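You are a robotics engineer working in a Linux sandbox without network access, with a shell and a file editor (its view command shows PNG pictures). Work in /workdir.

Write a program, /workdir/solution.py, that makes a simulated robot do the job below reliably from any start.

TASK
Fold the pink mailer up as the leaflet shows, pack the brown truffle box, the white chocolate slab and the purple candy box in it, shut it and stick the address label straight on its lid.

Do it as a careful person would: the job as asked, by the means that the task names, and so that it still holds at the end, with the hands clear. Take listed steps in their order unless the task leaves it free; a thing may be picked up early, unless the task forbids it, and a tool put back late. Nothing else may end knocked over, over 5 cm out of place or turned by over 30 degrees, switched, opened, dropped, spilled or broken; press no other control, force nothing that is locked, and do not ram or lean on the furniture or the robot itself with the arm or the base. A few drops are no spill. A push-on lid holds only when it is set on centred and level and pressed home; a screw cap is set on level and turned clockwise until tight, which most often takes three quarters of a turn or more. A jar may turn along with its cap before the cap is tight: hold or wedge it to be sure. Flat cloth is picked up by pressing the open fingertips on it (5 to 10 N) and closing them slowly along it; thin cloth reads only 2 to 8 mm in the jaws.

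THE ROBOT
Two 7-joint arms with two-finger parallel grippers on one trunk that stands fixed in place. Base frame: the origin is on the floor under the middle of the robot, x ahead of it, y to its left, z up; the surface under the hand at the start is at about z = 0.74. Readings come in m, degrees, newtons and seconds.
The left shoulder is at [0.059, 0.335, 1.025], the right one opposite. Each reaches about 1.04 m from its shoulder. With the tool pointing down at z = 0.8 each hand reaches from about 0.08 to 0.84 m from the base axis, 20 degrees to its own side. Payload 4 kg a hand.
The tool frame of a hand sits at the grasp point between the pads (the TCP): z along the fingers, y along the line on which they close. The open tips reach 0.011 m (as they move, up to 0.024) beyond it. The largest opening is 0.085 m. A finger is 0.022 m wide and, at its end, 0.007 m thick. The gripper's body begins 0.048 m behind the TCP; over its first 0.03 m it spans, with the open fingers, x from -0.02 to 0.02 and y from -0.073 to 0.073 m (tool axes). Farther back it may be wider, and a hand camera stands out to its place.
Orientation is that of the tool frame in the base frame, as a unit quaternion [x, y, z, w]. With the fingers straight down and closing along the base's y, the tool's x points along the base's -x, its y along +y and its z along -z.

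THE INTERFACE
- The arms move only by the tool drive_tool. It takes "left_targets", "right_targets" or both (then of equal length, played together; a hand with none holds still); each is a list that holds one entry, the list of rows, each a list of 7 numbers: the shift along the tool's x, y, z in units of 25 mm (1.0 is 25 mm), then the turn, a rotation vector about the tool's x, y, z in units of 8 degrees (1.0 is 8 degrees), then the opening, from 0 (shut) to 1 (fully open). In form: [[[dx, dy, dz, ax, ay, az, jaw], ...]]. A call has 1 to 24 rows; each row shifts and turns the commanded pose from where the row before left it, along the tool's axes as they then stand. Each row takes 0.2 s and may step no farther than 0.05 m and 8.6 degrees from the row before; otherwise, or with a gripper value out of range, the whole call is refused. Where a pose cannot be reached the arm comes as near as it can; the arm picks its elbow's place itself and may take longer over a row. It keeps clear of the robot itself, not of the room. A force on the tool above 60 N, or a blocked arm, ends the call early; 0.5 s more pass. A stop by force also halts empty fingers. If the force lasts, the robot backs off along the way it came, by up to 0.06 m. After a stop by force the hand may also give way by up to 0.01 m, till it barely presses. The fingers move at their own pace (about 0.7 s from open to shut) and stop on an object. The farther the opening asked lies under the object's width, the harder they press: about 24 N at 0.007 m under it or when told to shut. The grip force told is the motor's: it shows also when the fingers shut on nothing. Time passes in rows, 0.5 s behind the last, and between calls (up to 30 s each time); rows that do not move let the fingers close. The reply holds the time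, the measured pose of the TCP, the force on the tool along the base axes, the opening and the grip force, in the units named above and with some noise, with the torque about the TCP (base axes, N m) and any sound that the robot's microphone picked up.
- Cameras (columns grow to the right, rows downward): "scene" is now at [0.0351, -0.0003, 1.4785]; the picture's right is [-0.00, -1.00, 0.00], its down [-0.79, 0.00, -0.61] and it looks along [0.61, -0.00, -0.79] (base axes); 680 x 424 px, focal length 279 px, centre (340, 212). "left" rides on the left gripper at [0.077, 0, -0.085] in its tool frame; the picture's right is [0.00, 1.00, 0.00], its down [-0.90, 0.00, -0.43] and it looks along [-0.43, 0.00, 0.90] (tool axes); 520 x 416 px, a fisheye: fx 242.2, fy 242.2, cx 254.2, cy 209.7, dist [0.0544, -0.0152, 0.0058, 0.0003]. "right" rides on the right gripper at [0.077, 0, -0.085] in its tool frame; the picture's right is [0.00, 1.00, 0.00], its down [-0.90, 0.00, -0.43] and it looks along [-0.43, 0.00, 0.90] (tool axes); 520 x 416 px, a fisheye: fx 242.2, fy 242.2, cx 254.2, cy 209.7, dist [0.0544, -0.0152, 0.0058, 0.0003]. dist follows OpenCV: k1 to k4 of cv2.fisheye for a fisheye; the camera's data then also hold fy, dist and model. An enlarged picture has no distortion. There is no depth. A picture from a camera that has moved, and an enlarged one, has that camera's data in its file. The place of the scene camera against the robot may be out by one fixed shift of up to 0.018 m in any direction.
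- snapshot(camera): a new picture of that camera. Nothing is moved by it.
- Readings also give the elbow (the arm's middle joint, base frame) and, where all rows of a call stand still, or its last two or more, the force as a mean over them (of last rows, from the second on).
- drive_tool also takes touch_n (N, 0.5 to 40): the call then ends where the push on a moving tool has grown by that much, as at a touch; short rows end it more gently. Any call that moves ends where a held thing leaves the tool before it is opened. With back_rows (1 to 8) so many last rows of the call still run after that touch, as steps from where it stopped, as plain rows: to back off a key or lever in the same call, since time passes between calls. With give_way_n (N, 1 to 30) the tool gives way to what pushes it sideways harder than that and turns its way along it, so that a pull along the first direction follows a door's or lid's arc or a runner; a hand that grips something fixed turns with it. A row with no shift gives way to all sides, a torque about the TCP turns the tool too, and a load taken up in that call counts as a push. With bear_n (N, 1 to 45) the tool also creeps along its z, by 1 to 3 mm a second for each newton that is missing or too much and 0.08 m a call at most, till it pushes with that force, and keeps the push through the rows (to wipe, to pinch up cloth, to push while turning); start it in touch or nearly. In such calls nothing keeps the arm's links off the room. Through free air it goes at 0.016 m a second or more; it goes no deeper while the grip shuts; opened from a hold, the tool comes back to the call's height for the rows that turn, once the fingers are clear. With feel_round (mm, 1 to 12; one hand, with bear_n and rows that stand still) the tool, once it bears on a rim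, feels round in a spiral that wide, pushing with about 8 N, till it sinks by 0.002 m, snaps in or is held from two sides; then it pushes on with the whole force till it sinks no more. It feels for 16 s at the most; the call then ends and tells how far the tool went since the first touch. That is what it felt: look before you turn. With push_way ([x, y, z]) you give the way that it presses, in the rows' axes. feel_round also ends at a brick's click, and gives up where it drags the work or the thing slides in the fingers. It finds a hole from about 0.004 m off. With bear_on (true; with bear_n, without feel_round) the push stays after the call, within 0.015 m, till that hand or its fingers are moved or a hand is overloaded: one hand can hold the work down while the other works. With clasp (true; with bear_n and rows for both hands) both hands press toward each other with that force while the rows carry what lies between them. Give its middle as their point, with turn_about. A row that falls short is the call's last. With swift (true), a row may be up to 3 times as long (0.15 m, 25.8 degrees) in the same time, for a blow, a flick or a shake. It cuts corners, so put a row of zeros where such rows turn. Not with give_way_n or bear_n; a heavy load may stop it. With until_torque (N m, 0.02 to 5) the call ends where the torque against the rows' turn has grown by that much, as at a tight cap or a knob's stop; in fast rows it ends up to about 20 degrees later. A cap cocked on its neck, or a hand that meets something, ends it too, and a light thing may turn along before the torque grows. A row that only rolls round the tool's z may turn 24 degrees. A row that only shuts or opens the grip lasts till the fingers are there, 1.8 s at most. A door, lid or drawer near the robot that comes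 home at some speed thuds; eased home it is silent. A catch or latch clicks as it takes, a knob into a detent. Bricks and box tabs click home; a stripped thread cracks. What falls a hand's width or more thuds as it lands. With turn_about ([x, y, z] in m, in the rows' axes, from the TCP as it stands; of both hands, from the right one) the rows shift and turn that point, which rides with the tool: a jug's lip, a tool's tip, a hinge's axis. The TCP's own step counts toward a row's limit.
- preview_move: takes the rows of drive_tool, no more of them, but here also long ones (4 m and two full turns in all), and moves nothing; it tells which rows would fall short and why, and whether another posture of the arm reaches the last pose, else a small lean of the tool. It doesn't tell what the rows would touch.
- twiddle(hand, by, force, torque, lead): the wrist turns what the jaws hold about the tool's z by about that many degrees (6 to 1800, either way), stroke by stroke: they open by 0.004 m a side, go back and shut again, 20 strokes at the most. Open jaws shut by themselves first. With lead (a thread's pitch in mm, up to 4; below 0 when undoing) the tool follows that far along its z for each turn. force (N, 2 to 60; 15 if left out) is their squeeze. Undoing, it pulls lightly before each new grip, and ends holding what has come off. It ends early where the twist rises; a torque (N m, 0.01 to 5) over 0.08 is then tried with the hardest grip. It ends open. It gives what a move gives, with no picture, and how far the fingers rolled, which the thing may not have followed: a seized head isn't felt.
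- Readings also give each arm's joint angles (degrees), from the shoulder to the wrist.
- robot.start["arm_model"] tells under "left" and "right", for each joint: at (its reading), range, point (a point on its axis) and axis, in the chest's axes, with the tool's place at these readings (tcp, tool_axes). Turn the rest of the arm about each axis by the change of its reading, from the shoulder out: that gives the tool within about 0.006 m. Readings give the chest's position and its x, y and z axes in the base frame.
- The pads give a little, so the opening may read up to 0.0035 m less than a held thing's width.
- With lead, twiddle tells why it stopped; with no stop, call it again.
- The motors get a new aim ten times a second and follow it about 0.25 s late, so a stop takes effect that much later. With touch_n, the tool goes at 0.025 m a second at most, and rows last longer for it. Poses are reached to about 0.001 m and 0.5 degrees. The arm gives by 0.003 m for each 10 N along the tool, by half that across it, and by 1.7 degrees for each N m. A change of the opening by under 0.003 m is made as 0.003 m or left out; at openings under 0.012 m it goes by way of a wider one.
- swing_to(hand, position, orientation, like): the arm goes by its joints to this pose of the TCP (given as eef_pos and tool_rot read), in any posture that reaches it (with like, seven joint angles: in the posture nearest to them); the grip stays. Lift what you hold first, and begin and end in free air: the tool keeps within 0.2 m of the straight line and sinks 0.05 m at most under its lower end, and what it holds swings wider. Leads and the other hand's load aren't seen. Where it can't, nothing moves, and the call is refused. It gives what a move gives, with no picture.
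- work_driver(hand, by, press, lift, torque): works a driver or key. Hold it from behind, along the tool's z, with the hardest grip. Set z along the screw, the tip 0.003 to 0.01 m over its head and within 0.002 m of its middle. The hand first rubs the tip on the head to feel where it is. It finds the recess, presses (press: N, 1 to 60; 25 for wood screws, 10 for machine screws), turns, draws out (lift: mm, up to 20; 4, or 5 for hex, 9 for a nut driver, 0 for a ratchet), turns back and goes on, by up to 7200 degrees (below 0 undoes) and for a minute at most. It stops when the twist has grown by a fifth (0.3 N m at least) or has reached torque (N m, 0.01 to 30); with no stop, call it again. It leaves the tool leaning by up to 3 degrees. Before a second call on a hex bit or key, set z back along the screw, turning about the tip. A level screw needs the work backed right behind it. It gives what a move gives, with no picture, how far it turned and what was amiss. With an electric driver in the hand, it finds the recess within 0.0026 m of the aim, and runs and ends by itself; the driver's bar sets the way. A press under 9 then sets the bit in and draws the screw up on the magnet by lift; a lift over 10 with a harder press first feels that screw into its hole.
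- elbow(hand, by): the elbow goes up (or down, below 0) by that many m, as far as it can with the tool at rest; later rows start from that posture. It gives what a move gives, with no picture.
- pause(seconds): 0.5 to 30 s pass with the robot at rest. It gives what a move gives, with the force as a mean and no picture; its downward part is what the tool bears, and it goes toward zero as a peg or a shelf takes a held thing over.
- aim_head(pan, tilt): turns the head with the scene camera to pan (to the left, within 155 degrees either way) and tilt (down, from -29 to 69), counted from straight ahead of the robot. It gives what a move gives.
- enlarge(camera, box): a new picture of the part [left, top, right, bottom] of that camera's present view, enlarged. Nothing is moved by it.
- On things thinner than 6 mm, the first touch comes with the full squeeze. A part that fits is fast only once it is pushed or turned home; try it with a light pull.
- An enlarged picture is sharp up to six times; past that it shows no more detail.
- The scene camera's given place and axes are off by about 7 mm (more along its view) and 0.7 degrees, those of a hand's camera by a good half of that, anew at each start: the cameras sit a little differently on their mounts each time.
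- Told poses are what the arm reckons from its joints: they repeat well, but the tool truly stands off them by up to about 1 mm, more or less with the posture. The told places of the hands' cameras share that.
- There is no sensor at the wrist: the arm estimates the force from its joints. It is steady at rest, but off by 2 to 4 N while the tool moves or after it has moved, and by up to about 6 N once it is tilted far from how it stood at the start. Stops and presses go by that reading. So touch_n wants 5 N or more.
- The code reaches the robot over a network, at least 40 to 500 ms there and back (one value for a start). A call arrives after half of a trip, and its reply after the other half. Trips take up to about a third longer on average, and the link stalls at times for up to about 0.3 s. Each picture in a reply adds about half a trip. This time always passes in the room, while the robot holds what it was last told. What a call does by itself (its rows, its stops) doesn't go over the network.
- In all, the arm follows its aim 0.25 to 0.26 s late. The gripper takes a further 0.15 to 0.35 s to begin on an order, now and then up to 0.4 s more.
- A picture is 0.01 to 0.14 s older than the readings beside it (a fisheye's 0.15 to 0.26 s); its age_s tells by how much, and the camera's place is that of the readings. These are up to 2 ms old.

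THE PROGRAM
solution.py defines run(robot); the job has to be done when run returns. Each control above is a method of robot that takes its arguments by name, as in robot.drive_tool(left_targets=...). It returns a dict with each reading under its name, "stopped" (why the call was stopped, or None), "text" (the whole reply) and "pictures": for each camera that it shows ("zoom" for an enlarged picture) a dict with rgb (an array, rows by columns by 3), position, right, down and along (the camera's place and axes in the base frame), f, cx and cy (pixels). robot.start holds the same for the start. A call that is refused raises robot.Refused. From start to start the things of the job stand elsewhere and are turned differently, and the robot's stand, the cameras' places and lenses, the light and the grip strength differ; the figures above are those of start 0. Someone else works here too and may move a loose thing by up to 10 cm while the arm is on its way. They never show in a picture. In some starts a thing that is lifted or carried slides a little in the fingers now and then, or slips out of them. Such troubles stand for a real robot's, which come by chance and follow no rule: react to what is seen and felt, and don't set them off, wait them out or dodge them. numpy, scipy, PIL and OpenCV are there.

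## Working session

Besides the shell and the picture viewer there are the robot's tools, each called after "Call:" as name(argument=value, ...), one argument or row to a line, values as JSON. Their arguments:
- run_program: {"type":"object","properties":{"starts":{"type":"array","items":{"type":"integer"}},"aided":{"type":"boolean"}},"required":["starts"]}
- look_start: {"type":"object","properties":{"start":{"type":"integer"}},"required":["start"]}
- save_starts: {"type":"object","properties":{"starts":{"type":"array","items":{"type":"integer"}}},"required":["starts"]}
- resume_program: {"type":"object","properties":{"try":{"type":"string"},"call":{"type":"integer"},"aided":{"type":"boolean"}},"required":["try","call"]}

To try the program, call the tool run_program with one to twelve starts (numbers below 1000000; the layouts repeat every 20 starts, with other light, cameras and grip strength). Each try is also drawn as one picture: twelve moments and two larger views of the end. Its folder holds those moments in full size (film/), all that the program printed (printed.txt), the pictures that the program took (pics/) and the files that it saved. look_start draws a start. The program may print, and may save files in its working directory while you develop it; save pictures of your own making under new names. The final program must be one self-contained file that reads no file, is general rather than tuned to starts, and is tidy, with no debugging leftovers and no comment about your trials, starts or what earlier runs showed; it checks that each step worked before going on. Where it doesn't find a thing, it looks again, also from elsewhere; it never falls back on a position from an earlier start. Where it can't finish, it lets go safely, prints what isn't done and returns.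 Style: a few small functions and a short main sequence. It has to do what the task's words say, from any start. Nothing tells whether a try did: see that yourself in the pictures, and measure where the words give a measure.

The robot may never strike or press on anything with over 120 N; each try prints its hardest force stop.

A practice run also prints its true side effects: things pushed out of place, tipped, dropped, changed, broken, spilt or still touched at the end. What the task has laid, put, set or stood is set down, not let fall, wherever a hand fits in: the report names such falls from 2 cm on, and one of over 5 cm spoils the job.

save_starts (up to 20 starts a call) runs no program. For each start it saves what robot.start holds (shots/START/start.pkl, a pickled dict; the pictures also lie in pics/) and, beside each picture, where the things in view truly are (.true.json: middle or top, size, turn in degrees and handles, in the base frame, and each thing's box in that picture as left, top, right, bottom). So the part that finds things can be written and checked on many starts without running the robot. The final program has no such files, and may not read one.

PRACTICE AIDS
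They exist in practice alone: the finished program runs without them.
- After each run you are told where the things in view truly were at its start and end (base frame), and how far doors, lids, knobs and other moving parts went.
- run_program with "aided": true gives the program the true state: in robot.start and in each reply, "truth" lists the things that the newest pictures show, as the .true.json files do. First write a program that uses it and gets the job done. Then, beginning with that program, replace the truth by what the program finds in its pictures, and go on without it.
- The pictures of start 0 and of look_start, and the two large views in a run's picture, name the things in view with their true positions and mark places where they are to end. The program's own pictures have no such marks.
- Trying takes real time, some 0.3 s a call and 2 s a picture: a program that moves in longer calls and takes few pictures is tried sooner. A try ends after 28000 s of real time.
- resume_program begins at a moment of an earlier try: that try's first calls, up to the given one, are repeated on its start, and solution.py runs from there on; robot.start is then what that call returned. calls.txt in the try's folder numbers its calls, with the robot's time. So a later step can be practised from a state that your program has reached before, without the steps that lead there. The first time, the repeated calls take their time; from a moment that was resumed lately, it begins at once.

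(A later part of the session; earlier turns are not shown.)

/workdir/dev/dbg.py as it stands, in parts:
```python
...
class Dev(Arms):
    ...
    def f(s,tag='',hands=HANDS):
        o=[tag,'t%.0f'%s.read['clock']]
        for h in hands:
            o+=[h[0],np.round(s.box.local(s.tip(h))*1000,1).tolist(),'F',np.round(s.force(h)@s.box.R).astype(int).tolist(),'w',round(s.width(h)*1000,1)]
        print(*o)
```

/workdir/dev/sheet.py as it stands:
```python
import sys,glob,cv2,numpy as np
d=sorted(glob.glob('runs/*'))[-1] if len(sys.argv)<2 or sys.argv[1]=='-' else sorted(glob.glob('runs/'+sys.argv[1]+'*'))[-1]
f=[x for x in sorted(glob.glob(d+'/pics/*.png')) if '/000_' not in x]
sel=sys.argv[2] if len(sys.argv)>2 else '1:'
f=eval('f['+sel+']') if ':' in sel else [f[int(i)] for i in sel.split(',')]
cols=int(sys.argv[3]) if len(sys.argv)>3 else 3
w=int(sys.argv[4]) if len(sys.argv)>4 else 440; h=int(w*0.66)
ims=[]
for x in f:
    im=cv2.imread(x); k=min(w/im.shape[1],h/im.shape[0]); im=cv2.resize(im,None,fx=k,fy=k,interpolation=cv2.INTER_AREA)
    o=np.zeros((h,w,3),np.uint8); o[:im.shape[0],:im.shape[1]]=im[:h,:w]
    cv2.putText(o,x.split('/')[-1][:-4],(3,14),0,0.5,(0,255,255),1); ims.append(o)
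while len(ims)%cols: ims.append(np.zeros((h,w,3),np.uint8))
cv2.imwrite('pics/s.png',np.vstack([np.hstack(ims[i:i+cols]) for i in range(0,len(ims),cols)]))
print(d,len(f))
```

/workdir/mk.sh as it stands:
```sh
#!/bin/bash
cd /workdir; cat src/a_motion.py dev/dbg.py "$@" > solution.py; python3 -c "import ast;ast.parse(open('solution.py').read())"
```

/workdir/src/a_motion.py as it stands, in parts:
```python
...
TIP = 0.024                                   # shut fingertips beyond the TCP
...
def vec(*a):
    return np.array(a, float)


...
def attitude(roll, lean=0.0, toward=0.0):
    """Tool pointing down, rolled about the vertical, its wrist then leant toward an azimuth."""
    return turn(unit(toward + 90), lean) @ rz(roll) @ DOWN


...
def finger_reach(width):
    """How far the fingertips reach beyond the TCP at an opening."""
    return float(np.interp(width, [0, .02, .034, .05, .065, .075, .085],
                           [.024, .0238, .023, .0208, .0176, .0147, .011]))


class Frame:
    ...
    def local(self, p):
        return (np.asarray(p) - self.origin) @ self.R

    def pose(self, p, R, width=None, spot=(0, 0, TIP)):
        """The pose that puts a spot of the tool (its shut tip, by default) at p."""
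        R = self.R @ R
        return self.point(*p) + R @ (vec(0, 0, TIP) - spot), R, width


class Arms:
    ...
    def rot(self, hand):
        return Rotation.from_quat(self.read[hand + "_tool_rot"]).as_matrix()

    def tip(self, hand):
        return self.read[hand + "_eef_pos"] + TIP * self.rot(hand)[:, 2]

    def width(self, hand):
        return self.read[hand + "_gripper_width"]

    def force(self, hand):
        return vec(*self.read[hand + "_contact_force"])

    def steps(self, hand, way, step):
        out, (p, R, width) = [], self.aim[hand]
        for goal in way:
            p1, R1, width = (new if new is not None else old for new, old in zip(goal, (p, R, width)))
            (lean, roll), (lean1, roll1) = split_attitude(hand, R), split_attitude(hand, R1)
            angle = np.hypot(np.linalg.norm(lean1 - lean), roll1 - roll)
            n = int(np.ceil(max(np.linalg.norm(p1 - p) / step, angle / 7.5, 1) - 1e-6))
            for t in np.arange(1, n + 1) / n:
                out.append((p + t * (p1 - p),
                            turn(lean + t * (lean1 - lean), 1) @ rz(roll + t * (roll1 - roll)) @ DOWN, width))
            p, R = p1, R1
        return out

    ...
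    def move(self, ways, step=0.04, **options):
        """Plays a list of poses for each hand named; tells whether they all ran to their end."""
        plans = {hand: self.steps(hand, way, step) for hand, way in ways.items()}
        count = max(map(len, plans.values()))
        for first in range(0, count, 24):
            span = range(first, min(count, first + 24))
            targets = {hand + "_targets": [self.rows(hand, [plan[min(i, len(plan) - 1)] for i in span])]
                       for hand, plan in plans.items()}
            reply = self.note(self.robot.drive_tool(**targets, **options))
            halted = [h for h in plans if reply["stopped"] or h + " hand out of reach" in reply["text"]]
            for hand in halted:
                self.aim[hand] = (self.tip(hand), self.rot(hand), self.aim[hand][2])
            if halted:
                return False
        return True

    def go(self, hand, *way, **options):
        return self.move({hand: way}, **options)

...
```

```bash
cd /workdir; d=$(ls -d runs/* | tail -1); cat $d/printed.txt; python3 dev/sheet.py - 1: 3 400
```

```text
press t12 l [-10.9, -30.4, 8.5] F [7, 7, 24] w 0.0 r [-103.6, -29.4, 11.6] F [2, 1, 0] w 45.1
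edge t15 l [-11.0, -30.5, 8.5] F [6, 6, 24] w 0.0 r [-86.7, -30.4, 3.8] F [-2, 1, 2] w 45.6
up t19 l [-11.2, -30.7, 8.5] F [6, 6, 24] w 0.0 r [-45.4, -29.6, 41.4] F [0, 0, -1] w 45.1
 SEE up [0.549, -0.051, 0.749] 0.0 0 BW=0 FW=0 LFE=0 LOW=0 RBE=0 RFE=0 RIW=-0 ROW=0 RWT=-0
pinch t22 l [-11.2, -30.9, 8.5] F [5, 5, 23] w 0.0 r [-56.1, -29.2, 32.8] F [0, 1, -1] w 0.0
 SEE pinched [0.549, -0.051, 0.749] 0.0 0 BW=0 FW=0 LFE=0 LOW=0 RBE=0 RFE=0 RIW=-0 ROW=0 RWT=-0
130 t27 r [-36.8, -29.5, 23.4] F [0, 0, 0] w 0.0
 SEE 130 [0.549, -0.051, 0.749] 0.0 0 BW=0 FW=0 LFE=0 LOW=0 RBE=0 RFE=0 RIW=-0 ROW=0 RWT=-0
 SEE rest [0.549, -0.051, 0.749] 0.0 0 BW=0 FW=0 LFE=0 LOW=0 RBE=0 RFE=0 RIW=-0 ROW=0 RWT=-0
NOTE right hand out of reach, approached as far as the arm can: row 9 (row 9: the arm would meet the other arm; short by 0.003 m and 3.0 degrees) [[50.0, 76.0, 29.0, 38.0, 5.0, 95.0, -36.0]]
140 t36 r [-36.2, -29.7, 22.0] F [1, -1, 0] w 0.0
 SEE 140 [0.549, -0.051, 0.749] 0.0 0 BW=0 FW=0 LFE=0 LOW=0 RBE=0 RFE=0 RIW=-0 ROW=0 RWT=-0
NOTE right hand out of reach, approached as far as the arm can: row 1 (row 1: the arm would meet the other arm; short by 0.002 m and 3.0 degrees) [[50.0, 76.0, 29.0, 38.0, 5.0, 95.0, -36.0]]
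 SEE rest [0.549, -0.051, 0.749] 0.0 0 BW=0 FW=0 LFE=0 LOW=0 RBE=0 RFE=0 RIW=-0 ROW=0 RWT=-0
NOTE right hand out of reach, approached as far as the arm can: row 10 (row 10: the arm would meet the other arm; short by 0.005 m and 5.0 degrees) [[50.0, 76.0, 28.0, 38.0, 6.0, 95.0, -36.0]]
145 t44 r [-36.4, -29.6, 21.8] F [0, 0, -1] w 0.0
 SEE 145 [0.549, -0.051, 0.749] 0.0 0 BW=0 FW=0 LFE=0 LOW=0 RBE=0 RFE=0 RIW=-0 ROW=0 RWT=-0
NOTE right hand out of reach, approached as far as the arm can: row 1 (row 1: the arm would meet the other arm; short by 0.003 m and 4.0 degrees) [[50.0, 76.0, 28.0, 38.0, 6.0, 95.0, -36.0]]
 SEE rest [0.549, -0.051, 0.749] 0.0 0 BW=0 FW=0 LFE=0 LOW=0 RBE=0 RFE=0 RIW=-0 ROW=0 RWT=-0
NOTE right hand out of reach, approached as far as the arm can: row 2 (row 2: the arm would meet the other arm; short by 0.006 m and 0.0 degrees) [[50.0, 70.0, 28.0, 37.0, 8.0, 100.0, -33.0]]
 SEE end [0.549, -0.051, 0.749] 0.0 0 BW=0 FW=0 LFE=0 LOW=0 RBE=0 RFE=0 RIW=-0 ROW=0 RWT=-0
runs/020_start9 9
```

```bash
cd /workdir; for r in 009 010 011 012 013 014 015; do echo "== $r"; ls runs/${r}_start4 | tr '\n' ' '; echo; head -c 1500 runs/${r}_start4/printed.txt; done; ls -la --time-style=full-iso runs/020_start9 runs/020_start9/pics | head -40; cat runs/020_start9/calls.txt | head -40
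```

```text
== 009
calls.txt film film.png pics printed.txt solution.py 
near t5 l [29.6, 60.2, 14.9] F [-1.2, -2.3, 1.1] w 0.0 r [-137.2, -45.2, 8.4] F [-2.0, 0.4, -0.6] w 0.0
hold t8 l [30.1, 60.7, 6.9] F [-1.9, -1.2, 2.1] w 0.0 r [-137.0, -45.6, 8.4] F [-2.1, 0.9, -0.7] w 0.0 STOP row 8 (left hand): the force on the tool changed by as much as w
press t9 l [30.1, 60.6, 6.8] F [-2.9, -0.6, 6.7] w 0.0 r [-137.1, -45.6, 8.4] F [-2.1, 1.0, -0.7] w 0.0
up t10 l [30.1, 60.6, 6.7] F [-3.1, -0.6, 7.0] w 0.0 r [-137.2, -45.7, 0.5] F [-1.5, 0.7, -1.1] w 0.0
push t11 l [30.1, 60.6, 6.7] F [-3.1, -0.7, 7.0] w 0.0 r [-132.4, -45.7, 1.0] F [-1.5, 1.1, -0.7] w 0.0
push t12 l [30.1, 60.6, 6.7] F [-2.9, -0.7, 7.0] w 0.0 r [-131.2, -45.7, 1.0] F [-2.2, 0.7, -1.2] w 0.0
push t13 l [30.1, 60.6, 6.7] F [-2.9, -0.7, 6.8] w 0.0 r [-130.3, -45.6, 0.9] F [-1.8, 1.1, -0.9] w 0.0
push t14 l [30.2, 60.5, 6.8] F [-2.5, -0.9, 6.7] w 0.0 r [-129.8, -45.7, 1.0] F [-4.2, 1.0, -0.8] w 0.0
20 t16 l [30.4, 60.3, 6.9] F [-2.5, -1.0, 6.8] w 0.0 r [-125.3, -46.0, 21.4] F [0.7, 2.3, -0.3] w 0.0
20 [0.466, -0.02, 0.749] -89.0 0 BW=0 FW=1 LBE=0 LFE=0 LIW=-0 LLW=0 LOW=0 LWT=-0 RFE=0
45 t19 l [30.4, 60.3, 6.9] F [-2.5, -1.0, 6.6] w 0.0 r [-110.9, -45.7, 43.7] F [-0.8, -0.7, -0.7] w 0.0
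45 [0.466, -0.02, 0.749] -89.0 0 BW=0 FW=1 LBE=0 LFE=0 LIW=-0 LLW=0 LOW=0 LWT=-0 RFE=0
90 t21 l [30.6, 60.3, 6.9] F [-2.6, -1.0, 7.0] w 0.0 r [-70.2, -46.6, 44.9] F [-0.1, 0.4, -1.5] w 0.0
90 [0.466, -0.02, 0.749] -89.0 0 BW=0 FW=1 LBE=0 LFE=0 LIW=-0 LOW=0 LWT=-0 RFE=0 ROW=0
off t24 l [30.5, 60.3, 6.9] F [-== 010
calls.txt film film.png pics printed.txt solution.py 
hold t8 l [10.3, 71.0, 4.0] F [-1.8, -1.0, 2.3] w 51.3 r [-137.1, -45.3, 8.2] F [-2.2, 0.2, -1.1] w 0.0 STOP row 7 (left hand): the force on the tool changed by as much as w
press t9 l [10.5, 70.7, 3.5] F [-3.6, 0.0, 14.1] w 52.5 r [-137.5, -45.3, 8.3] F [-2.1, 0.3, -1.1] w 0.0
up t10 l [10.6, 70.5, 3.7] F [-3.8, 0.3, 14.3] w 52.5 r [-137.6, -45.1, 0.0] F [-0.3, -0.1, -1.3] w 0.0
push t11 l [10.6, 70.5, 3.7] F [-3.9, 0.1, 14.2] w 52.5 r [-131.5, -45.2, -0.1] F [-1.1, -0.2, -0.4] w 0.0
push t12 l [10.7, 70.5, 3.7] F [-3.5, 0.2, 14.0] w 52.5 r [-130.1, -45.2, 0.4] F [-2.9, -0.1, 0.2] w 0.0
push t13 l [10.7, 70.6, 3.7] F [-3.6, 0.0, 13.9] w 52.5 r [-129.9, -45.3, 0.5] F [-4.7, -0.4, 0.6] w 0.0
2 t14 l [10.9, 70.5, 3.7] F [-3.5, -0.3, 14.0] w 52.5 r [-129.6, -45.7, 1.1] F [-4.6, -0.1, -0.6] w 0.0
2 [0.466, -0.02, 0.749] -90.0 0 BW=0 FW=0.8 LBE=0 LFE=0 LIW=-0 LOW=0 LWT=-0 RFE=-0 ROW=-0
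4 t16 l [11.0, 70.4, 3.7] F [-3.2, 0.2, 15.2] w 52.5 r [-129.2, -46.1, 3.7] F [-2.9, 1.3, -1.0] w 0.0
4 [0.466, -0.02, 0.749] -90.0 0 BW=0 FW=1.9 LBE=0 LFE=0 LIW=-0 LOW=0 LWT=-0 RFE=-0 ROW=-0
7 t18 l [11.0, 70.3, 3.7] F [-3.3, 0.0, 14.8] w 52.5 r [-127.8, -45.7, 7.3] F [0.1, 1.5, 0.4] w 0.0
7 [0.466, -0.02, 0.749] -90.0 0 BW=0 FW=1.3 LBE=0 LFE=0 LIW=-0 LOW=0 LWT=-0 RFE=-0 ROW=-0
12 t19 l [11.0, 70.3, 3.7] F [-3.3, 0.0, 14.8] w 52.5 r [-126.7, -45.8, 12.9] F [0.3, 0.9, 0.4] w 0.0
12 [0.466, -0.02, 0.749] -90.0 0 BW=0 FW=1.3 LBE=0 LFE=0 LIW=-0 LOW=0 LWT=-0 RFE=-0 ROW=-0
20 t21 l [11.0, 70.3, 3.7] F [-== 011
calls.txt film film.png pics printed.txt solution.py 
press t16 l [10.7, 70.4, 3.6] F [-5.1, 0.0, 16.0] w 52.5 r [-83.1, -45.6, -0.8] F [-0.9, 0.1, -2.4] w 85.3
touch [-127.   -45.6    0.4] [0.5, 1.6, -0.6] 0.0853
push [-119.5  -44.9    0.5] [-0.9, 0.8, -0.9] 0.0853
push [-117.1  -44.6    0.3] [-2.3, 0.5, -1.1] 0.0853
push [-113.4  -44.9    1. ] [-3.2, -0.1, -1.2] 0.0853
2 [-113.4  -44.9    2. ] [-1.3, 1.1, -1.3] 0.0853
2 [0.47, -0.02, 0.749] -89.0 0 BW=0 FW=0 LBE=0 LFE=0 LIW=-0 LOW=0 LWT=-0 RFE=0 ROW=0
4 [-112.9  -45.3    4.6] [-0.9, 0.2, -1.7] 0.0853
4 [0.47, -0.02, 0.749] -89.0 0 BW=0 FW=0 LBE=0 LFE=0 LIW=-0 LOW=0 LWT=-0 RFE=0 ROW=0
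7 [-113.   -45.4    8. ] [-0.5, 0.1, -0.7] 0.0853
7 [0.47, -0.02, 0.749] -89.0 0 BW=0 FW=0 LBE=0 LFE=0 LIW=-0 LOW=0 LWT=-0 RFE=0 ROW=0
12 [-111.6  -45.2   13.6] [0.2, 0.1, 0.1] 0.0853
12 [0.47, -0.02, 0.749] -89.0 0 BW=0 FW=0 LBE=0 LFE=0 LIW=-0 LOW=0 LWT=-0 RFE=0 ROW=0
20 [-110.2  -45.7   21.8] [-0.6, -0.4, -0.4] 0.0853
20 [0.47, -0.02, 0.749] -89.0 0 BW=0 FW=0 LBE=0 LFE=0 LIW=-0 LOW=0 LWT=-0 RFE=0 ROW=0
45 [-89.  -45.4  30.2] [-1.6, 0.4, 0.2] 0.0853
45 [0.47, -0.02, 0.749] -89.0 0 BW=0 FW=0 LBE=0 LFE=0 LIW=-0 LOW=0 LWT=-0 RFE=0 ROW=0
90 [-57.6 -45.4  45.3] [-2.2, -3.1, -0.8] 0.0853
90 [0.47, -0.02, 0.749] -89.0 0 BW=0 FW=0 LBE=0 LFE=0 LIW=-0 LOW=0 LWT=-0 RFE=0 ROW=0
off [0.47, -0.02, 0.749] -89.0 0 BW=0 FW=0 LBE=0 LFE=0 LIW=-0 LOW=0 LWT=-0 RFE=0 ROW=0
later [0.47, -0.02, 0.749] -89.0 0 BW=0 FW=0 LBE=0 LFE=0 LIW=-0 LOW=0 LWT=-0 RFE=0 ROW=0
120 [-32.  -44.6  44.9] [-1.2, 1.1, 0.1] 0.0853
120 [0.47,== 012
calls.txt film film.png pics printed.txt solution.py 
press t10 l [10.5, 50.3, 3.8] F [-1.2, -2.3, 9.9] w 51.9 r [-200.4, -100.7, 200.0] F [-1.3, -0.8, -0.2] w 0.0
drag t13 l [-44.9, 50.1, 3.8] F [1.8, -0.4, 7.9] w 52.5 r [-200.3, -100.7, 200.0] F [-1.3, -0.8, -0.1] w 0.0
dragged [0.464, -0.02, 0.749] -90.0 0 BW=-0 FW=0 LBE=0 LFE=0 LIW=-0 LOW=0 LWT=-0 RFE=0 ROW=0
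press t14 l [-44.3, 50.0, 3.4] F [1.0, 0.0, 12.2] w 52.8 r [-199.3, -100.7, 200.0] F [-1.3, -0.9, -0.1] w 0.0
NOTE right hand out of reach, approached as far as the arm can: row 8 (row 8: joint 4 at its end (1 is at the shoulder); short by 0.008 m and 6.0 degrees)
SHORT right [-59. -24. 176.] [-44.9, -13.9, -97.5, 144.8, 36.1, 6.3, 45.8]
under t18 l [-44.4, 50.0, 3.4] F [1.0, 0.0, 12.2] w 52.8 r [-172.6, -69.0, 147.4] F [0.3, 1.3, -0.2] w 0.0
NOTE right hand out of reach, approached as far as the arm can: row 1 (row 1: joint 4 at its end (1 is at the shoulder); short by 0.023 m and 6.0 degrees)
SHORT right [-60. -23. 152.] [-46.6, -15.2, -98.8, 145.0, 35.6, 5.1, 45.6]
10 t19 l [-44.4, 50.0, 3.4] F [0.8, 0.0, 12.2] w 52.8 r [-170.6, -67.8, 145.5] F [-0.4, 1.3, -0.1] w 0.0
10 [0.464, -0.02, 0.749] -90.0 0 BW=-0 FW=0 LBE=0 LFE=0 LIW=-0 LOW=0 LWT=-0 RFE=0 ROW=0
NOTE right hand out of reach, approached as far as the arm can: row 1 (row 1: joint 4 at its end (1 is at the shoulder); short by 0.021 m and 6.0 degrees)
SHORT right [-61. -21. 165.] [-48.5, -16.1, -100.4, 144.9, 34.9, 4.3, 45.1]
back [0.464, -0.02, 0.749] -90.0 0 BW=-0 FW=0 LBE=0 LFE=0 LIW=-0 LOW=0 LWT=-0 RFE=0 ROW== 013
calls.txt film film.png pics printed.txt solution.py 
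above cmd [ 0.  0. 32.] is [ 0.2 -0.1 31.7] [0.6, -1.4, 1.6] [0.19, 0.05, -0.06] 0.0
press cmd [ 0.  0. 25.] is [ 0.1  0.5 26.6] [0.3, -1.7, 4.9] [0.36, 0.22, 0.14] 0.0
press cmd [ 0.  0. 23.] is [ 0.   0.5 26.5] [-0.2, -1.4, 9.0] [0.4, 0.22, 0.14] 0.0
press cmd [ 0.  0. 21.] is [ 0.   0.4 26.5] [-0.8, -0.6, 11.0] [0.39, 0.24, 0.13] 0.0
press cmd [ 0.  0. 19.] is [ 0.   0.4 26.4] [-1.7, 0.2, 14.7] [0.42, 0.26, 0.12] 0.0
drag cmd [-10.   0.  19.] is [-3.4  0.1 26.5] [6.1, -2.8, 12.1] [0.41, 0.04, 0.1] 0.0
dragged [0.465, -0.02, 0.749] -90.0 0 BW=0 FW=0 LBE=0 LFE=0 LOW=0 RBE=0 RFE=0 ROW=0 RWT=-0
drag cmd [-30.   0.  19.] is [-23.4  -0.5  26.6] [6.5, 0.2, 14.1] [0.06, 0.09, 0.11] 0.0
dragged [0.465, -0.02, 0.749] -90.0 0 BW=-0 FW=0 LBE=0 LFE=0 LOW=0 RBE=0 RFE=0 ROW=0 RWT=-0
drag y cmd [-30.  20.  19.] is [-28.3  14.   26.5] [-1.2, -8.8, 12.3] [0.3, -0.08, 0.05] 0.0
dragged [0.465, -0.02, 0.749] -90.0 0 BW=-0 FW=0 LBE=0 LFE=0 LOW=0 LWT=-0 RBE=0 RFE=0 ROW=0
open press cmd [0. 0. 8.] is [-1.   0.1 13.1] [-4.7, 3.4, 9.4] [-0.01, 0.05, 0.05] 0.0856
drag cmd [-20.   0.   8.] is [-15.9  -0.5  13.2] [4.9, -1.6, 7.5] [0.42, 0.16, 0.0] 0.0856
dragged [0.464, -0.02, 0.749] -90.0 0 BW=-0 FW=0.1 LBE=0 LFE=0 LOW=0.1 RBE=0 RFE=0 ROW=0 RWT=-0
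drag y cmd [-20.  20.   8.] is [-19.5  15.8  12.6] [-1.0, -5.7, 5.9] [-0.02, -0.36, 0.18] 0.0864
dragged [0.464, -0.019, 0.749] -90.0 0 BW=-0 FW=0.1 LBE=0 LFE=0 LOW=0 LWT=-0 RBE=0 RFE=0 ROW=0
up cmd [-20.4  20.7  37.8] is [-20.4  20.7  37.8] [-0.4, -1.2, 0== 014
calls.txt film film.png pics printed.txt solution.py 
press t14 l [89.7, -34.5, 5.6] F [-5.4, 2.5, 20.5] w 0.0 r [-83.2, -35.8, -1.2] F [0.6, -0.5, -2.1] w 85.3
down [-127.4  -35.2    0.4] [1.3, 1.3, 0.0] 0.0853 [-5.4, 2.2, 20.7]
 [0.465, -0.02, 0.75] -90.0 0 BW=-0 FW=-0 LFE=-0 L=0 RBE=0.1 RFE=-0 RLW=0.1 ROW=0 RWT=-0
-0.119 [-119.7  -35.4    0.3] [0.4, 0.5, 0.5] 0.0853 [-5.0, 2.3, 20.9]
 [0.465, -0.02, 0.749] -90.0 0 BW=-0 FW=-0 LFE=-0 L=0 RBE=0.1 RFE=-0 RLW=0.1 ROW=0 RWT=-0
-0.116 [-118.4  -35.     0.5] [-2.1, 0.8, 0.2] 0.0853 [-4.8, 1.8, 20.7]
 [0.465, -0.02, 0.749] -90.0 0 BW=-0 FW=-0 LFE=-0 L=0 RBE=0.1 RFE=0 RLW=0.1 ROW=0 RWT=-0
-0.113 [-117.8  -35.2    0.5] [-6.3, 1.5, 0.8] 0.0853 [-4.4, 1.7, 20.4]
 [0.466, -0.02, 0.749] -90.0 0 BW=-0 FW=-0 LFE=-0 L=0 RBE=0.1 RFE=0 RLW=0.1 ROW=0 RWT=-0
-0.11 [-116.9  -35.6    0.6] [-8.4, 0.2, 2.4] 0.0856 [-1.8, 0.8, 19.1]
 [0.466, -0.02, 0.749] -90.0 0 BW=-0 FW=-0 LFE=-0 L=0 RBE=0.1 RFE=0 RLW=0.1 ROW=0 RWT=-0
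2 [-116.5  -36.2    1.3] [-7.1, 0.4, -0.3] 0.0856 [-1.0, 0.2, 19.1]
2 [0.467, -0.021, 0.75] -90.0 0 BW=0.2 FW=-0 LFE=-0 L=0 RBE=0.1 RFE=0 RLW=0.1 ROW=0 RWT=-0
4 [-116.2  -36.2    3.6] [-7.3, 1.8, 0.5] 0.0856 [-0.4, 0.0, 18.9]
4 [0.467, -0.021, 0.75] -90.0 1 BW=0.9 FW=0.4 LFE=-0 L=0 RBE=0.1 RFE=0 RLW=0.1 ROW=0 RWT=-0
7 [-115.7  -36.5    6.8] [-8.0, 1.7, 0.1] 0.0856 [0.2, -0.2, 18.7]
7 [0.468, -0.021, 0.751] -90.0 2 BW=1.7 FW=0.8 LFE=-0 L=0.1 RBE=0.1 RFE=0 RLW=0.1 ROW=0.1 RWT=-0
12 [-115.2  -36.6   11.6] [-8.3, -1.0, -0.5] 0.0856 [0.7, -0.2, 18.4]
12 [0.468, -0.021, 0.753] -90.0 3 BW=3.1== 015
calls.txt film film.png pics printed.txt solution.py 
press t14 l [-10.3, 55.3, 6.4] F [-8.2, 2.9, 32.9] w 0.0 r [-133.2, -30.2, 8.2] F [-1.7, -1.0, -1.6] w 0.0
down [-127.   -29.9    0.6] [0.0, -0.4, -0.1] 0.0 [-8.0, 2.7, 33.0]
push [-112.7  -29.9    2.7] [-3.2, 1.5, 4.8] 0.0 [-8.0, 2.9, 32.8]
 [0.465, -0.02, 0.749] -90.0 0 BW=0 FW=0 LBE=0 LFE=0 LIW=-0 LOW=0 LWT=-0 RFE=0 ROW=0
10 [-110.9  -30.    10.6] [-0.3, 0.5, -0.6] 0.0 [-7.8, 2.8, 32.8]
10 [0.465, -0.02, 0.749] -90.0 0 BW=0 FW=0 LBE=0 LFE=0 LIW=-0 LOW=0 LWT=-0 RFE=0 ROW=0
20 [-108.3  -29.3   21.1] [-1.5, -0.1, -1.6] 0.0 [-7.7, 2.7, 32.7]
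20 [0.465, -0.02, 0.749] -90.0 0 BW=0 FW=0 LBE=0 LFE=0 LIW=-0 LOW=0 LWT=-0 RFE=0 ROW=0
30 [-104.3  -30.1   30.4] [-0.8, 0.1, -0.6] 0.0 [-7.7, 2.5, 32.6]
30 [0.465, -0.02, 0.749] -90.0 0 BW=0 FW=0 LBE=0 LFE=0 LIW=-0 LOW=0 LWT=-0 RFE=0 ROW=-0
-0.09 [-91.  -30.8  35. ] [-0.5, 1.0, 0.7] 0.0 [-7.8, 2.5, 32.7]
-0.09 [0.465, -0.02, 0.749] -90.0 0 BW=0 FW=0 LBE=0 LFE=0 LIW=-0 LOW=0 LWT=-0 RFE=0 ROW=-0
off [0.465, -0.02, 0.749] -90.0 0 BW=0 FW=0 LBE=0 LFE=0 LIW=-0 LOW=0 LWT=-0 RFE=0 ROW=-0
-0.075 [-76.  -30.2  35. ] [-1.8, 0.2, -1.1] 0.0 [-7.5, 2.2, 33.3]
-0.075 [0.466, -0.02, 0.749] -90.0 0 BW=0 FW=0 LBE=0 LFE=0 LIW=-0 LOW=0 LWT=-0 RFE=0 ROW=-0
off [0.466, -0.02, 0.749] -90.0 0 BW=0 FW=0 LBE=0 LFE=0 LIW=-0 LOW=0 LWT=-0 RFE=0 ROW=-0
-0.063 [-63.7 -29.9  34.7] [-1.1, -0.2, -0.1] 0.0 [-6.9, 2.0, 31.7]
-0.063 [0.466, -0.02, 0.749] -90.0 0 BW=0 FW=0 LBE=0 LFE=0 LIW=-0 LOW=0 LWT=-0 RFE=0 ROW=-0
off [0.466, -0.021, 0.749] -90.0 0 BW=0 FW=0 LBE=0 LFE=0 LIruns/020_start9:
total 1400
drwxr-xr-x  4 agent agent    4096 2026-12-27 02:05:46.252716492 +0000 .
drwxr-xr-x 21 agent agent    4096 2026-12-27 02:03:19.068711113 +0000 ..
-rw-r--r--  1 agent agent     668 1970-01-01 00:00:00.000000000 +0000 calls.txt
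drwxr-xr-x  2 agent agent    4096 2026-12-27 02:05:46.244716492 +0000 film
-rw-r--r--  1 agent agent 1393813 1970-01-01 00:00:00.000000000 +0000 film.png
drwxr-xr-x  2 agent agent    4096 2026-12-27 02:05:32.917469302 +0000 pics
-rw-r--r--  1 agent agent    2311 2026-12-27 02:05:32.924716005 +0000 printed.txt
-rw-r--r--  1 agent agent    9027 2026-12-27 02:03:19.075793310 +0000 solution.py

runs/020_start9/pics:
total 5084
drwxr-xr-x 2 agent agent   4096 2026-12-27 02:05:32.917469302 +0000 .
drwxr-xr-x 4 agent agent   4096 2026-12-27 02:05:46.252716492 +0000 ..
-rw-r--r-- 1 agent agent    272 1970-01-01 00:00:00.000000000 +0000 000_left.json
-rw-r--r-- 1 agent agent 330239 1970-01-01 00:00:00.000000000 +0000 000_left.png
-rw-r--r-- 1 agent agent    272 1970-01-01 00:00:00.000000000 +0000 000_right.json
-rw-r--r-- 1 agent agent 305813 1970-01-01 00:00:00.000000000 +0000 000_right.png
-rw-r--r-- 1 agent agent    200 1970-01-01 00:00:00.000000000 +0000 000_scene.json
-rw-r--r-- 1 agent agent 460710 1970-01-01 00:00:00.000000000 +0000 000_scene.png
-rw-r--r-- 1 agent agent    200 1970-01-01 00:00:00.000000000 +0000 002_scene.json
-rw-r--r-- 1 agent agent 460440 1970-01-01 00:00:00.000000000 +0000 002_scene.png
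-rw-r--r-- 1 agent agent    201 1970-01-01 00:00:00.000000000 +0000 012_zoom.json
-rw-r--r-- 1 agent agent 403224 1970-01-01 00:00:00.000000000 +0000 012_zoom.png
-rw-r--r-- 1 agent agent    201 1970-01-01 00:00:00.000000000 +0000 017_zoom.json
-rw-r--r-- 1 agent agent 392015 1970-01-01 00:00:00.000000000 +0000 017_zoom.png
-rw-r--r-- 1 agent agent    201 1970-01-01 00:00:00.000000000 +0000 019_zoom.json
-rw-r--r-- 1 agent agent 391640 1970-01-01 00:00:00.000000000 +0000 019_zoom.png
-rw-r--r-- 1 agent agent    201 1970-01-01 00:00:00.000000000 +0000 023_zoom.json
-rw-r--r-- 1 agent agent 392622 1970-01-01 00:00:00.000000000 +0000 023_zoom.png
-rw-r--r-- 1 agent agent    200 1970-01-01 00:00:00.000000000 +0000 027_zoom.json
-rw-r--r-- 1 agent agent 392844 1970-01-01 00:00:00.000000000 +0000 027_zoom.png
-rw-r--r-- 1 agent agent    201 1970-01-01 00:00:00.000000000 +0000 031_zoom.json
-rw-r--r-- 1 agent agent 392671 1970-01-01 00:00:00.000000000 +0000 031_zoom.png
-rw-r--r-- 1 agent agent    201 1970-01-01 00:00:00.000000000 +0000 036_zoom.json
-rw-r--r-- 1 agent agent 391925 1970-01-01 00:00:00.000000000 +0000 036_zoom.png
-rw-r--r-- 1 agent agent    201 1970-01-01 00:00:00.000000000 +0000 039_zoom.json
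-rw-r--r-- 1 agent agent 392603 1970-01-01 00:00:00.000000000 +0000 039_zoom.png
-rw-r--r-- 1 agent agent    201 1970-01-01 00:00:00.000000000 +0000 041_zoom.json
1 1.1 s pause
2 1.2 s snapshot
3 6.7 s drive_tool
4 10.9 s drive_tool
5 12.5 s drive_tool
6 13.9 s drive_tool
7 15.3 s drive_tool
8 19.1 s drive_tool
9 19.2 s enlarge
10 20.7 s drive_tool
11 21.9 s drive_tool
12 24.6 s drive_tool
13 24.6 s enlarge
14 26.9 s drive_tool
15 27.0 s enlarge
16 29.4 s drive_tool
17 30.9 s drive_tool
18 31.0 s enlarge
19 31.9 s drive_tool
20 33.1 s drive_tool
21 35.5 s drive_tool
22 35.6 s enlarge
23 36.4 s drive_tool
24 37.9 s drive_tool
25 38.0 s enlarge
26 39.8 s drive_tool
27 41.2 s drive_tool
28 43.9 s drive_tool
29 44.0 s enlarge
30 44.8 s drive_tool
31 46.2 s drive_tool
32 46.3 s enlarge
33 47.4 s drive_tool
34 47.5 s enlarge
```

View /workdir/pics/s.png

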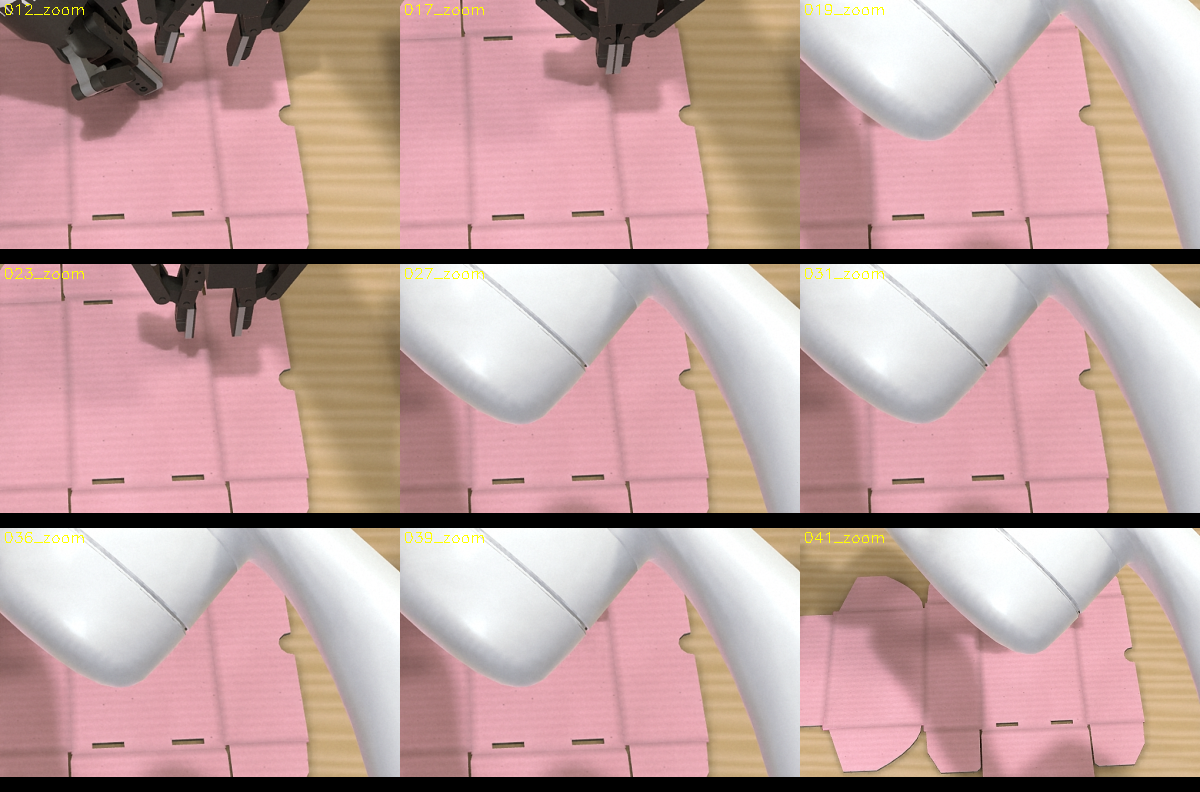

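```bash
cd /workdir; for d in runs/*; do s=$(stat -c %Y $d/solution.py); p=$(stat -c %Y $d/printed.txt); f=$(stat -c %Y $d/film); echo $d $(date -d @$s +%T) run $((p-s))s film $((f-p))s calls $(wc -l < $d/calls.txt) pics $(ls $d/pics/*.png | wc -l) sim $(tail -1 $d/calls.txt); done; for r in 016 017 018; do echo "== $r"; head -c 900 runs/${r}_start4/printed.txt; done; nproc; uptime
```

```text
runs/002_start4 23:55:57 run 13s film 11s calls 7 pics 10 sim 7 3.8 s enlarge
runs/003_start4 23:58:47 run 27s film 11s calls 10 pics 9 sim 10 11.3 s enlarge
runs/004_start4 00:01:48 run 31s film 14s calls 9 pics 7 sim 9 14.0 s enlarge
runs/005_start4 00:04:07 run 36s film 14s calls 9 pics 7 sim 9 16.5 s enlarge
runs/006_start4 00:07:06 run 196s film 60s calls 26 pics 12 sim 26 54.8 s enlarge
runs/007_start4 00:12:53 run 110s film 14s calls 26 pics 12 sim 26 55.1 s enlarge
runs/008_start4 00:16:15 run 29s film 11s calls 5 pics 4 sim 5 14.4 s drive_tool
runs/009_start4 00:18:15 run 194s film 56s calls 26 pics 12 sim 26 54.1 s enlarge
runs/010_start4 00:23:43 run 228s film 57s calls 33 pics 16 sim 33 58.6 s enlarge
runs/011_start4 00:30:15 run 217s film 56s calls 34 pics 16 sim 34 66.2 s enlarge
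runs/012_start4 00:36:45 run 199s film 52s calls 35 pics 18 sim 35 61.3 s enlarge
runs/013_start4 00:42:51 run 131s film 31s calls 26 pics 9 sim 26 39.3 s drive_tool
runs/014_start4 00:47:20 run 129s film 51s calls 29 pics 16 sim 29 35.5 s enlarge
runs/015_start4 00:51:42 run 326s film 65s calls 40 pics 21 sim 40 92.0 s enlarge
runs/016_start4 00:59:40 run 293s film 62s calls 38 pics 20 sim 38 82.1 s enlarge
runs/017_start4 01:07:13 run 221s film 56s calls 30 pics 16 sim 30 74.5 s enlarge
runs/018_start4 01:14:00 run 351s film 58s calls 43 pics 21 sim 43 96.4 s enlarge
runs/019_start4 01:22:13 run 438s film 60s calls 41 pics 18 sim 41 120.6 s enlarge
runs/020_start9 02:03:19 run 133s film 14s calls 34 pics 13 sim 34 47.5 s enlarge
== 016
press t14 l [-10.3, 54.9, 6.8] F [-7.0, 3.4, 29.1] w 0.0 r [-84.1, -30.2, -1.3] F [-1.1, -1.0, -1.7] w 85.3
down [-127.3  -29.5    0.7] [-0.3, -0.5, 0.0] 0.0853 [-6.7, 3.2, 29.0]
push [-118.3  -30.5    0.3] [-10.2, 0.9, 0.3] 0.0853 [-6.7, 3.4, 28.7]
 [0.465, -0.02, 0.749] -90.0 0 BW=0 FW=0 LBE=0 LFE=0 LIW=-0 LOW=0 LWT=-0 RFE=-0 ROW=-0
10 [-116.1  -31.7    9.3] [-7.7, -1.3, -1.7] 0.0856 [-6.1, 2.3, 28.2]
10 [0.467, -0.02, 0.749] -89.0 0 BW=0 FW=8.3 LBE=0 LFE=0 LIW=-0 LOW=0 LWT=-0 RFE=-0 ROW=0.1
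20 [-108.4  -29.8   20.5] [-0.4, -0.2, -1.7] 0.0853 [-5.9, 2.1, 28.0]
20 [0.467, -0.02, 0.749] -89.0 0 BW=0 FW=0 LBE=0 LFE=0 LIW=-0 LOW=0 LWT=-0 RFE=-0 ROW=0.1
30 [-104.1  -30.4   30.5] [0.0, -1.0, -1.2] 0.0853 [-6.1, 1.9, 27.6]
30 [0.467, -0.02, 0.749] -89.0 0 BW=0 FW=0 LBE=0 LFE=0 LIW=-0 LOW=0 LWT=-0 RFE=-0 ROW=0.1
40 [-98.9 -30.   39.5] [-1.2, 0.8, -0.5] 0.0853 [-5.9, 2.0, 28.3]
40 [0.467, -0.02== 017
press t15 l [38.2, -28.5, 6.7] F [-4.0, 3.0, 20.4] w 0.0 r [-103.9, -30.4, 8.7] F [0.5, 0.2, -2.1] w 45.2
down [-126.7  -30.1    1. ] [0.0, 2.3, 1.1] 0.0452 [-3.7, 2.7, 20.3]
push [-116.1  -31.1    0.8] [-11.7, -0.4, 2.6] 0.0473 [-1.9, 1.3, 18.7]
 [0.466, -0.02, 0.749] -90.0 0 BW=0 FW=-0 LFE=0 L=-0 RBE=0.1 RFE=0 RLW=0 ROW=0 RWT=-0
20 [-112.8  -32.1   17. ] [-11.6, -0.6, -2.4] 0.0467 [0.0, -0.6, 17.6]
20 [0.469, -0.021, 0.752] -90.0 2 BW=2.5 FW=7.9 LFE=0 L=-0 RBE=0.1 RFE=0 RLW=0 ROW=0.2 RWT=-0
40 [-105.9  -31.8   33. ] [-14.8, -0.5, -1.6] 0.0476 [2.8, -1.0, 16.6]
40 [0.472, -0.021, 0.755] -90.0 5 BW=5.5 FW=14.8 LFE=0 L=-0 RBE=0.1 RFE=0 RLW=0 ROW=0.9 RWT=0
-0.075 [-75.6 -30.2  35. ] [-1.0, 0.8, 0.5] 0.0455 [0.2, -1.2, 17.3]
-0.075 [0.477, -0.021, 0.749] -90.0 0 BW=0.1 FW=11.7 LBE=0.1 LFE=0 L=-0.1 RBE=0.2 RFE=0 ROW=0.3 RWT=0
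off [0.477, -0.021, 0.749] -90.0 0 BW=0.1 FW=11.7 LBE=0.1 LFE=0 L=== 018
press t16 l [-9.6, -28.8, 8.3] F [-6.2, 4.8, 28.9] w 0.0 r [-104.3, -30.0, 8.7] F [0.6, 0.3, -1.5] w 45.2
down [-126.8  -29.9    0.9] [-0.6, 0.6, -1.5] 0.0452 [-6.0, 4.8, 28.9]
push [-117.3  -29.7    0.6] [-13.9, 1.0, 1.2] 0.0473 [-5.5, 4.3, 28.6]
 [0.465, -0.02, 0.749] -90.0 0 BW=0 FW=0 LFE=0 LOW=0 RBE=0 RFE=0 RIW=-0 ROW=0 RWT=-0
20 [-113.7  -30.8   16.7] [-12.8, 1.9, -2.6] 0.0473 [-4.3, 3.1, 28.5]
20 [0.466, -0.02, 0.749] -90.0 0 BW=0 FW=14.9 LFE=0 LOW=0 RBE=0 RFE=0 RIW=-0 ROW=0 RWT=-0
40 [-105.7  -30.6   34.7] [-14.7, -1.0, 1.4] 0.0476 [-3.8, 2.7, 27.9]
40 [0.466, -0.02, 0.749] -90.0 0 BW=0 FW=33.4 LFE=0 LOW=0 RBE=0 RFE=0 RIW=-0 ROW=0 RWT=-0
off [0.466, -0.02, 0.749] -90.0 0 BW=0 FW=11.8 LFE=0 LOW=0 RBE=0 RFE=0 RIW=-0 ROW=0 RWT=-0
-0.11 [-114.1  -29.9    7.7] [-6.4, -2.1, 0.0] 0.0 [-3.5, 2.1, 28.0]
-0.11 [0.467, -0.021, 0.749] -90.0 0 BW=0 FW=13.8 LFE=0 LOW=0 RBE=0 RFE=0 RIW=-0 ROW=0 2
 02:08:02 up  2:25,  0 users,  load average: 0.24, 0.05, 0.02
```

```bash
cd /workdir
python3 - <<'EOF'
import re
s=open('src/a_motion.py').read()
s=s.replace("def steps(self, hand, way, step):","def steps(self, hand, way, step, swing):")
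s=s.replace("angle / 7.5, 1)","angle / swing, 1)")
s=s.replace("plans = {hand: self.steps(hand, way, step) for hand, way in ways.items()}","swing = 20 if options.get(\"swift\") else 7.5\n        plans = {hand: self.steps(hand, way, step, swing) for hand, way in ways.items()}")
open('src/a_motion.py','w').write(s)
EOF
cat > dev/e.py <<'EOF'
def run(robot):
    a=Dev(robot); B=a.box
    H,Wk='left','right'
    w=0.045
    if abs(B.yaw)>45: RH=attitude(180,35,0)
    else: RH=attitude(90,35,70)
    RW=lambda lean: attitude(90 if abs(B.yaw)>45 else -90,lean,180)
    spot=vec(0,w/2*(1 if abs(B.yaw)>45 else -1),finger_reach(w))
    Y=-0.03
    P=lambda x,z,lean=8:B.pose((x,Y,z),RW(lean),w,spot)
    a.move({H:[B.pose((0.02,Y+.05,0.15),RH,0),B.pose((-0.01,Y,0.04),RH,0)],Wk:[P(-0.14,0.15),P(-0.126,0.04)]},step=0.09,swift=True)
    a.move({H:[B.pose((-0.01,Y,0.012),RH,0),B.pose((-0.01,Y,0.002),RH,0),B.pose((-0.01,Y,-0.008),RH,0)],Wk:[P(-0.126,0.01)]}); a.f('press')
    def g(t):
        p=B.local(a.tip(Wk)+a.rot(Wk)@(spot-vec(0,0,TIP)))
        z=B.R.T@a.rot(Wk)[:,2]
        return '%s x%.1f z%.1f F%s lean%.1f w%.1f'%(t,p[0]*1e3,p[2]*1e3,np.round(a.force(Wk)@B.R).astype(int).tolist(),np.degrees(np.arcsin(z[0])),a.width(Wk)*1e3)
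    for lean,z0 in ((8,0.0002),(8,-0.002),(3,-0.0005),(3,-0.0025),(15,-0.001)):
        a.go(Wk,P(-0.125,0.006,lean),P(-0.125,z0,lean)); o=[g('down')]
        a.go(Wk,P(-0.108,z0,lean),step=0.006); o.append(g('push'))
        print(lean,z0,' | '.join(o))
EOF
./mk.sh dev/e.py
```

```text
(no output)
```

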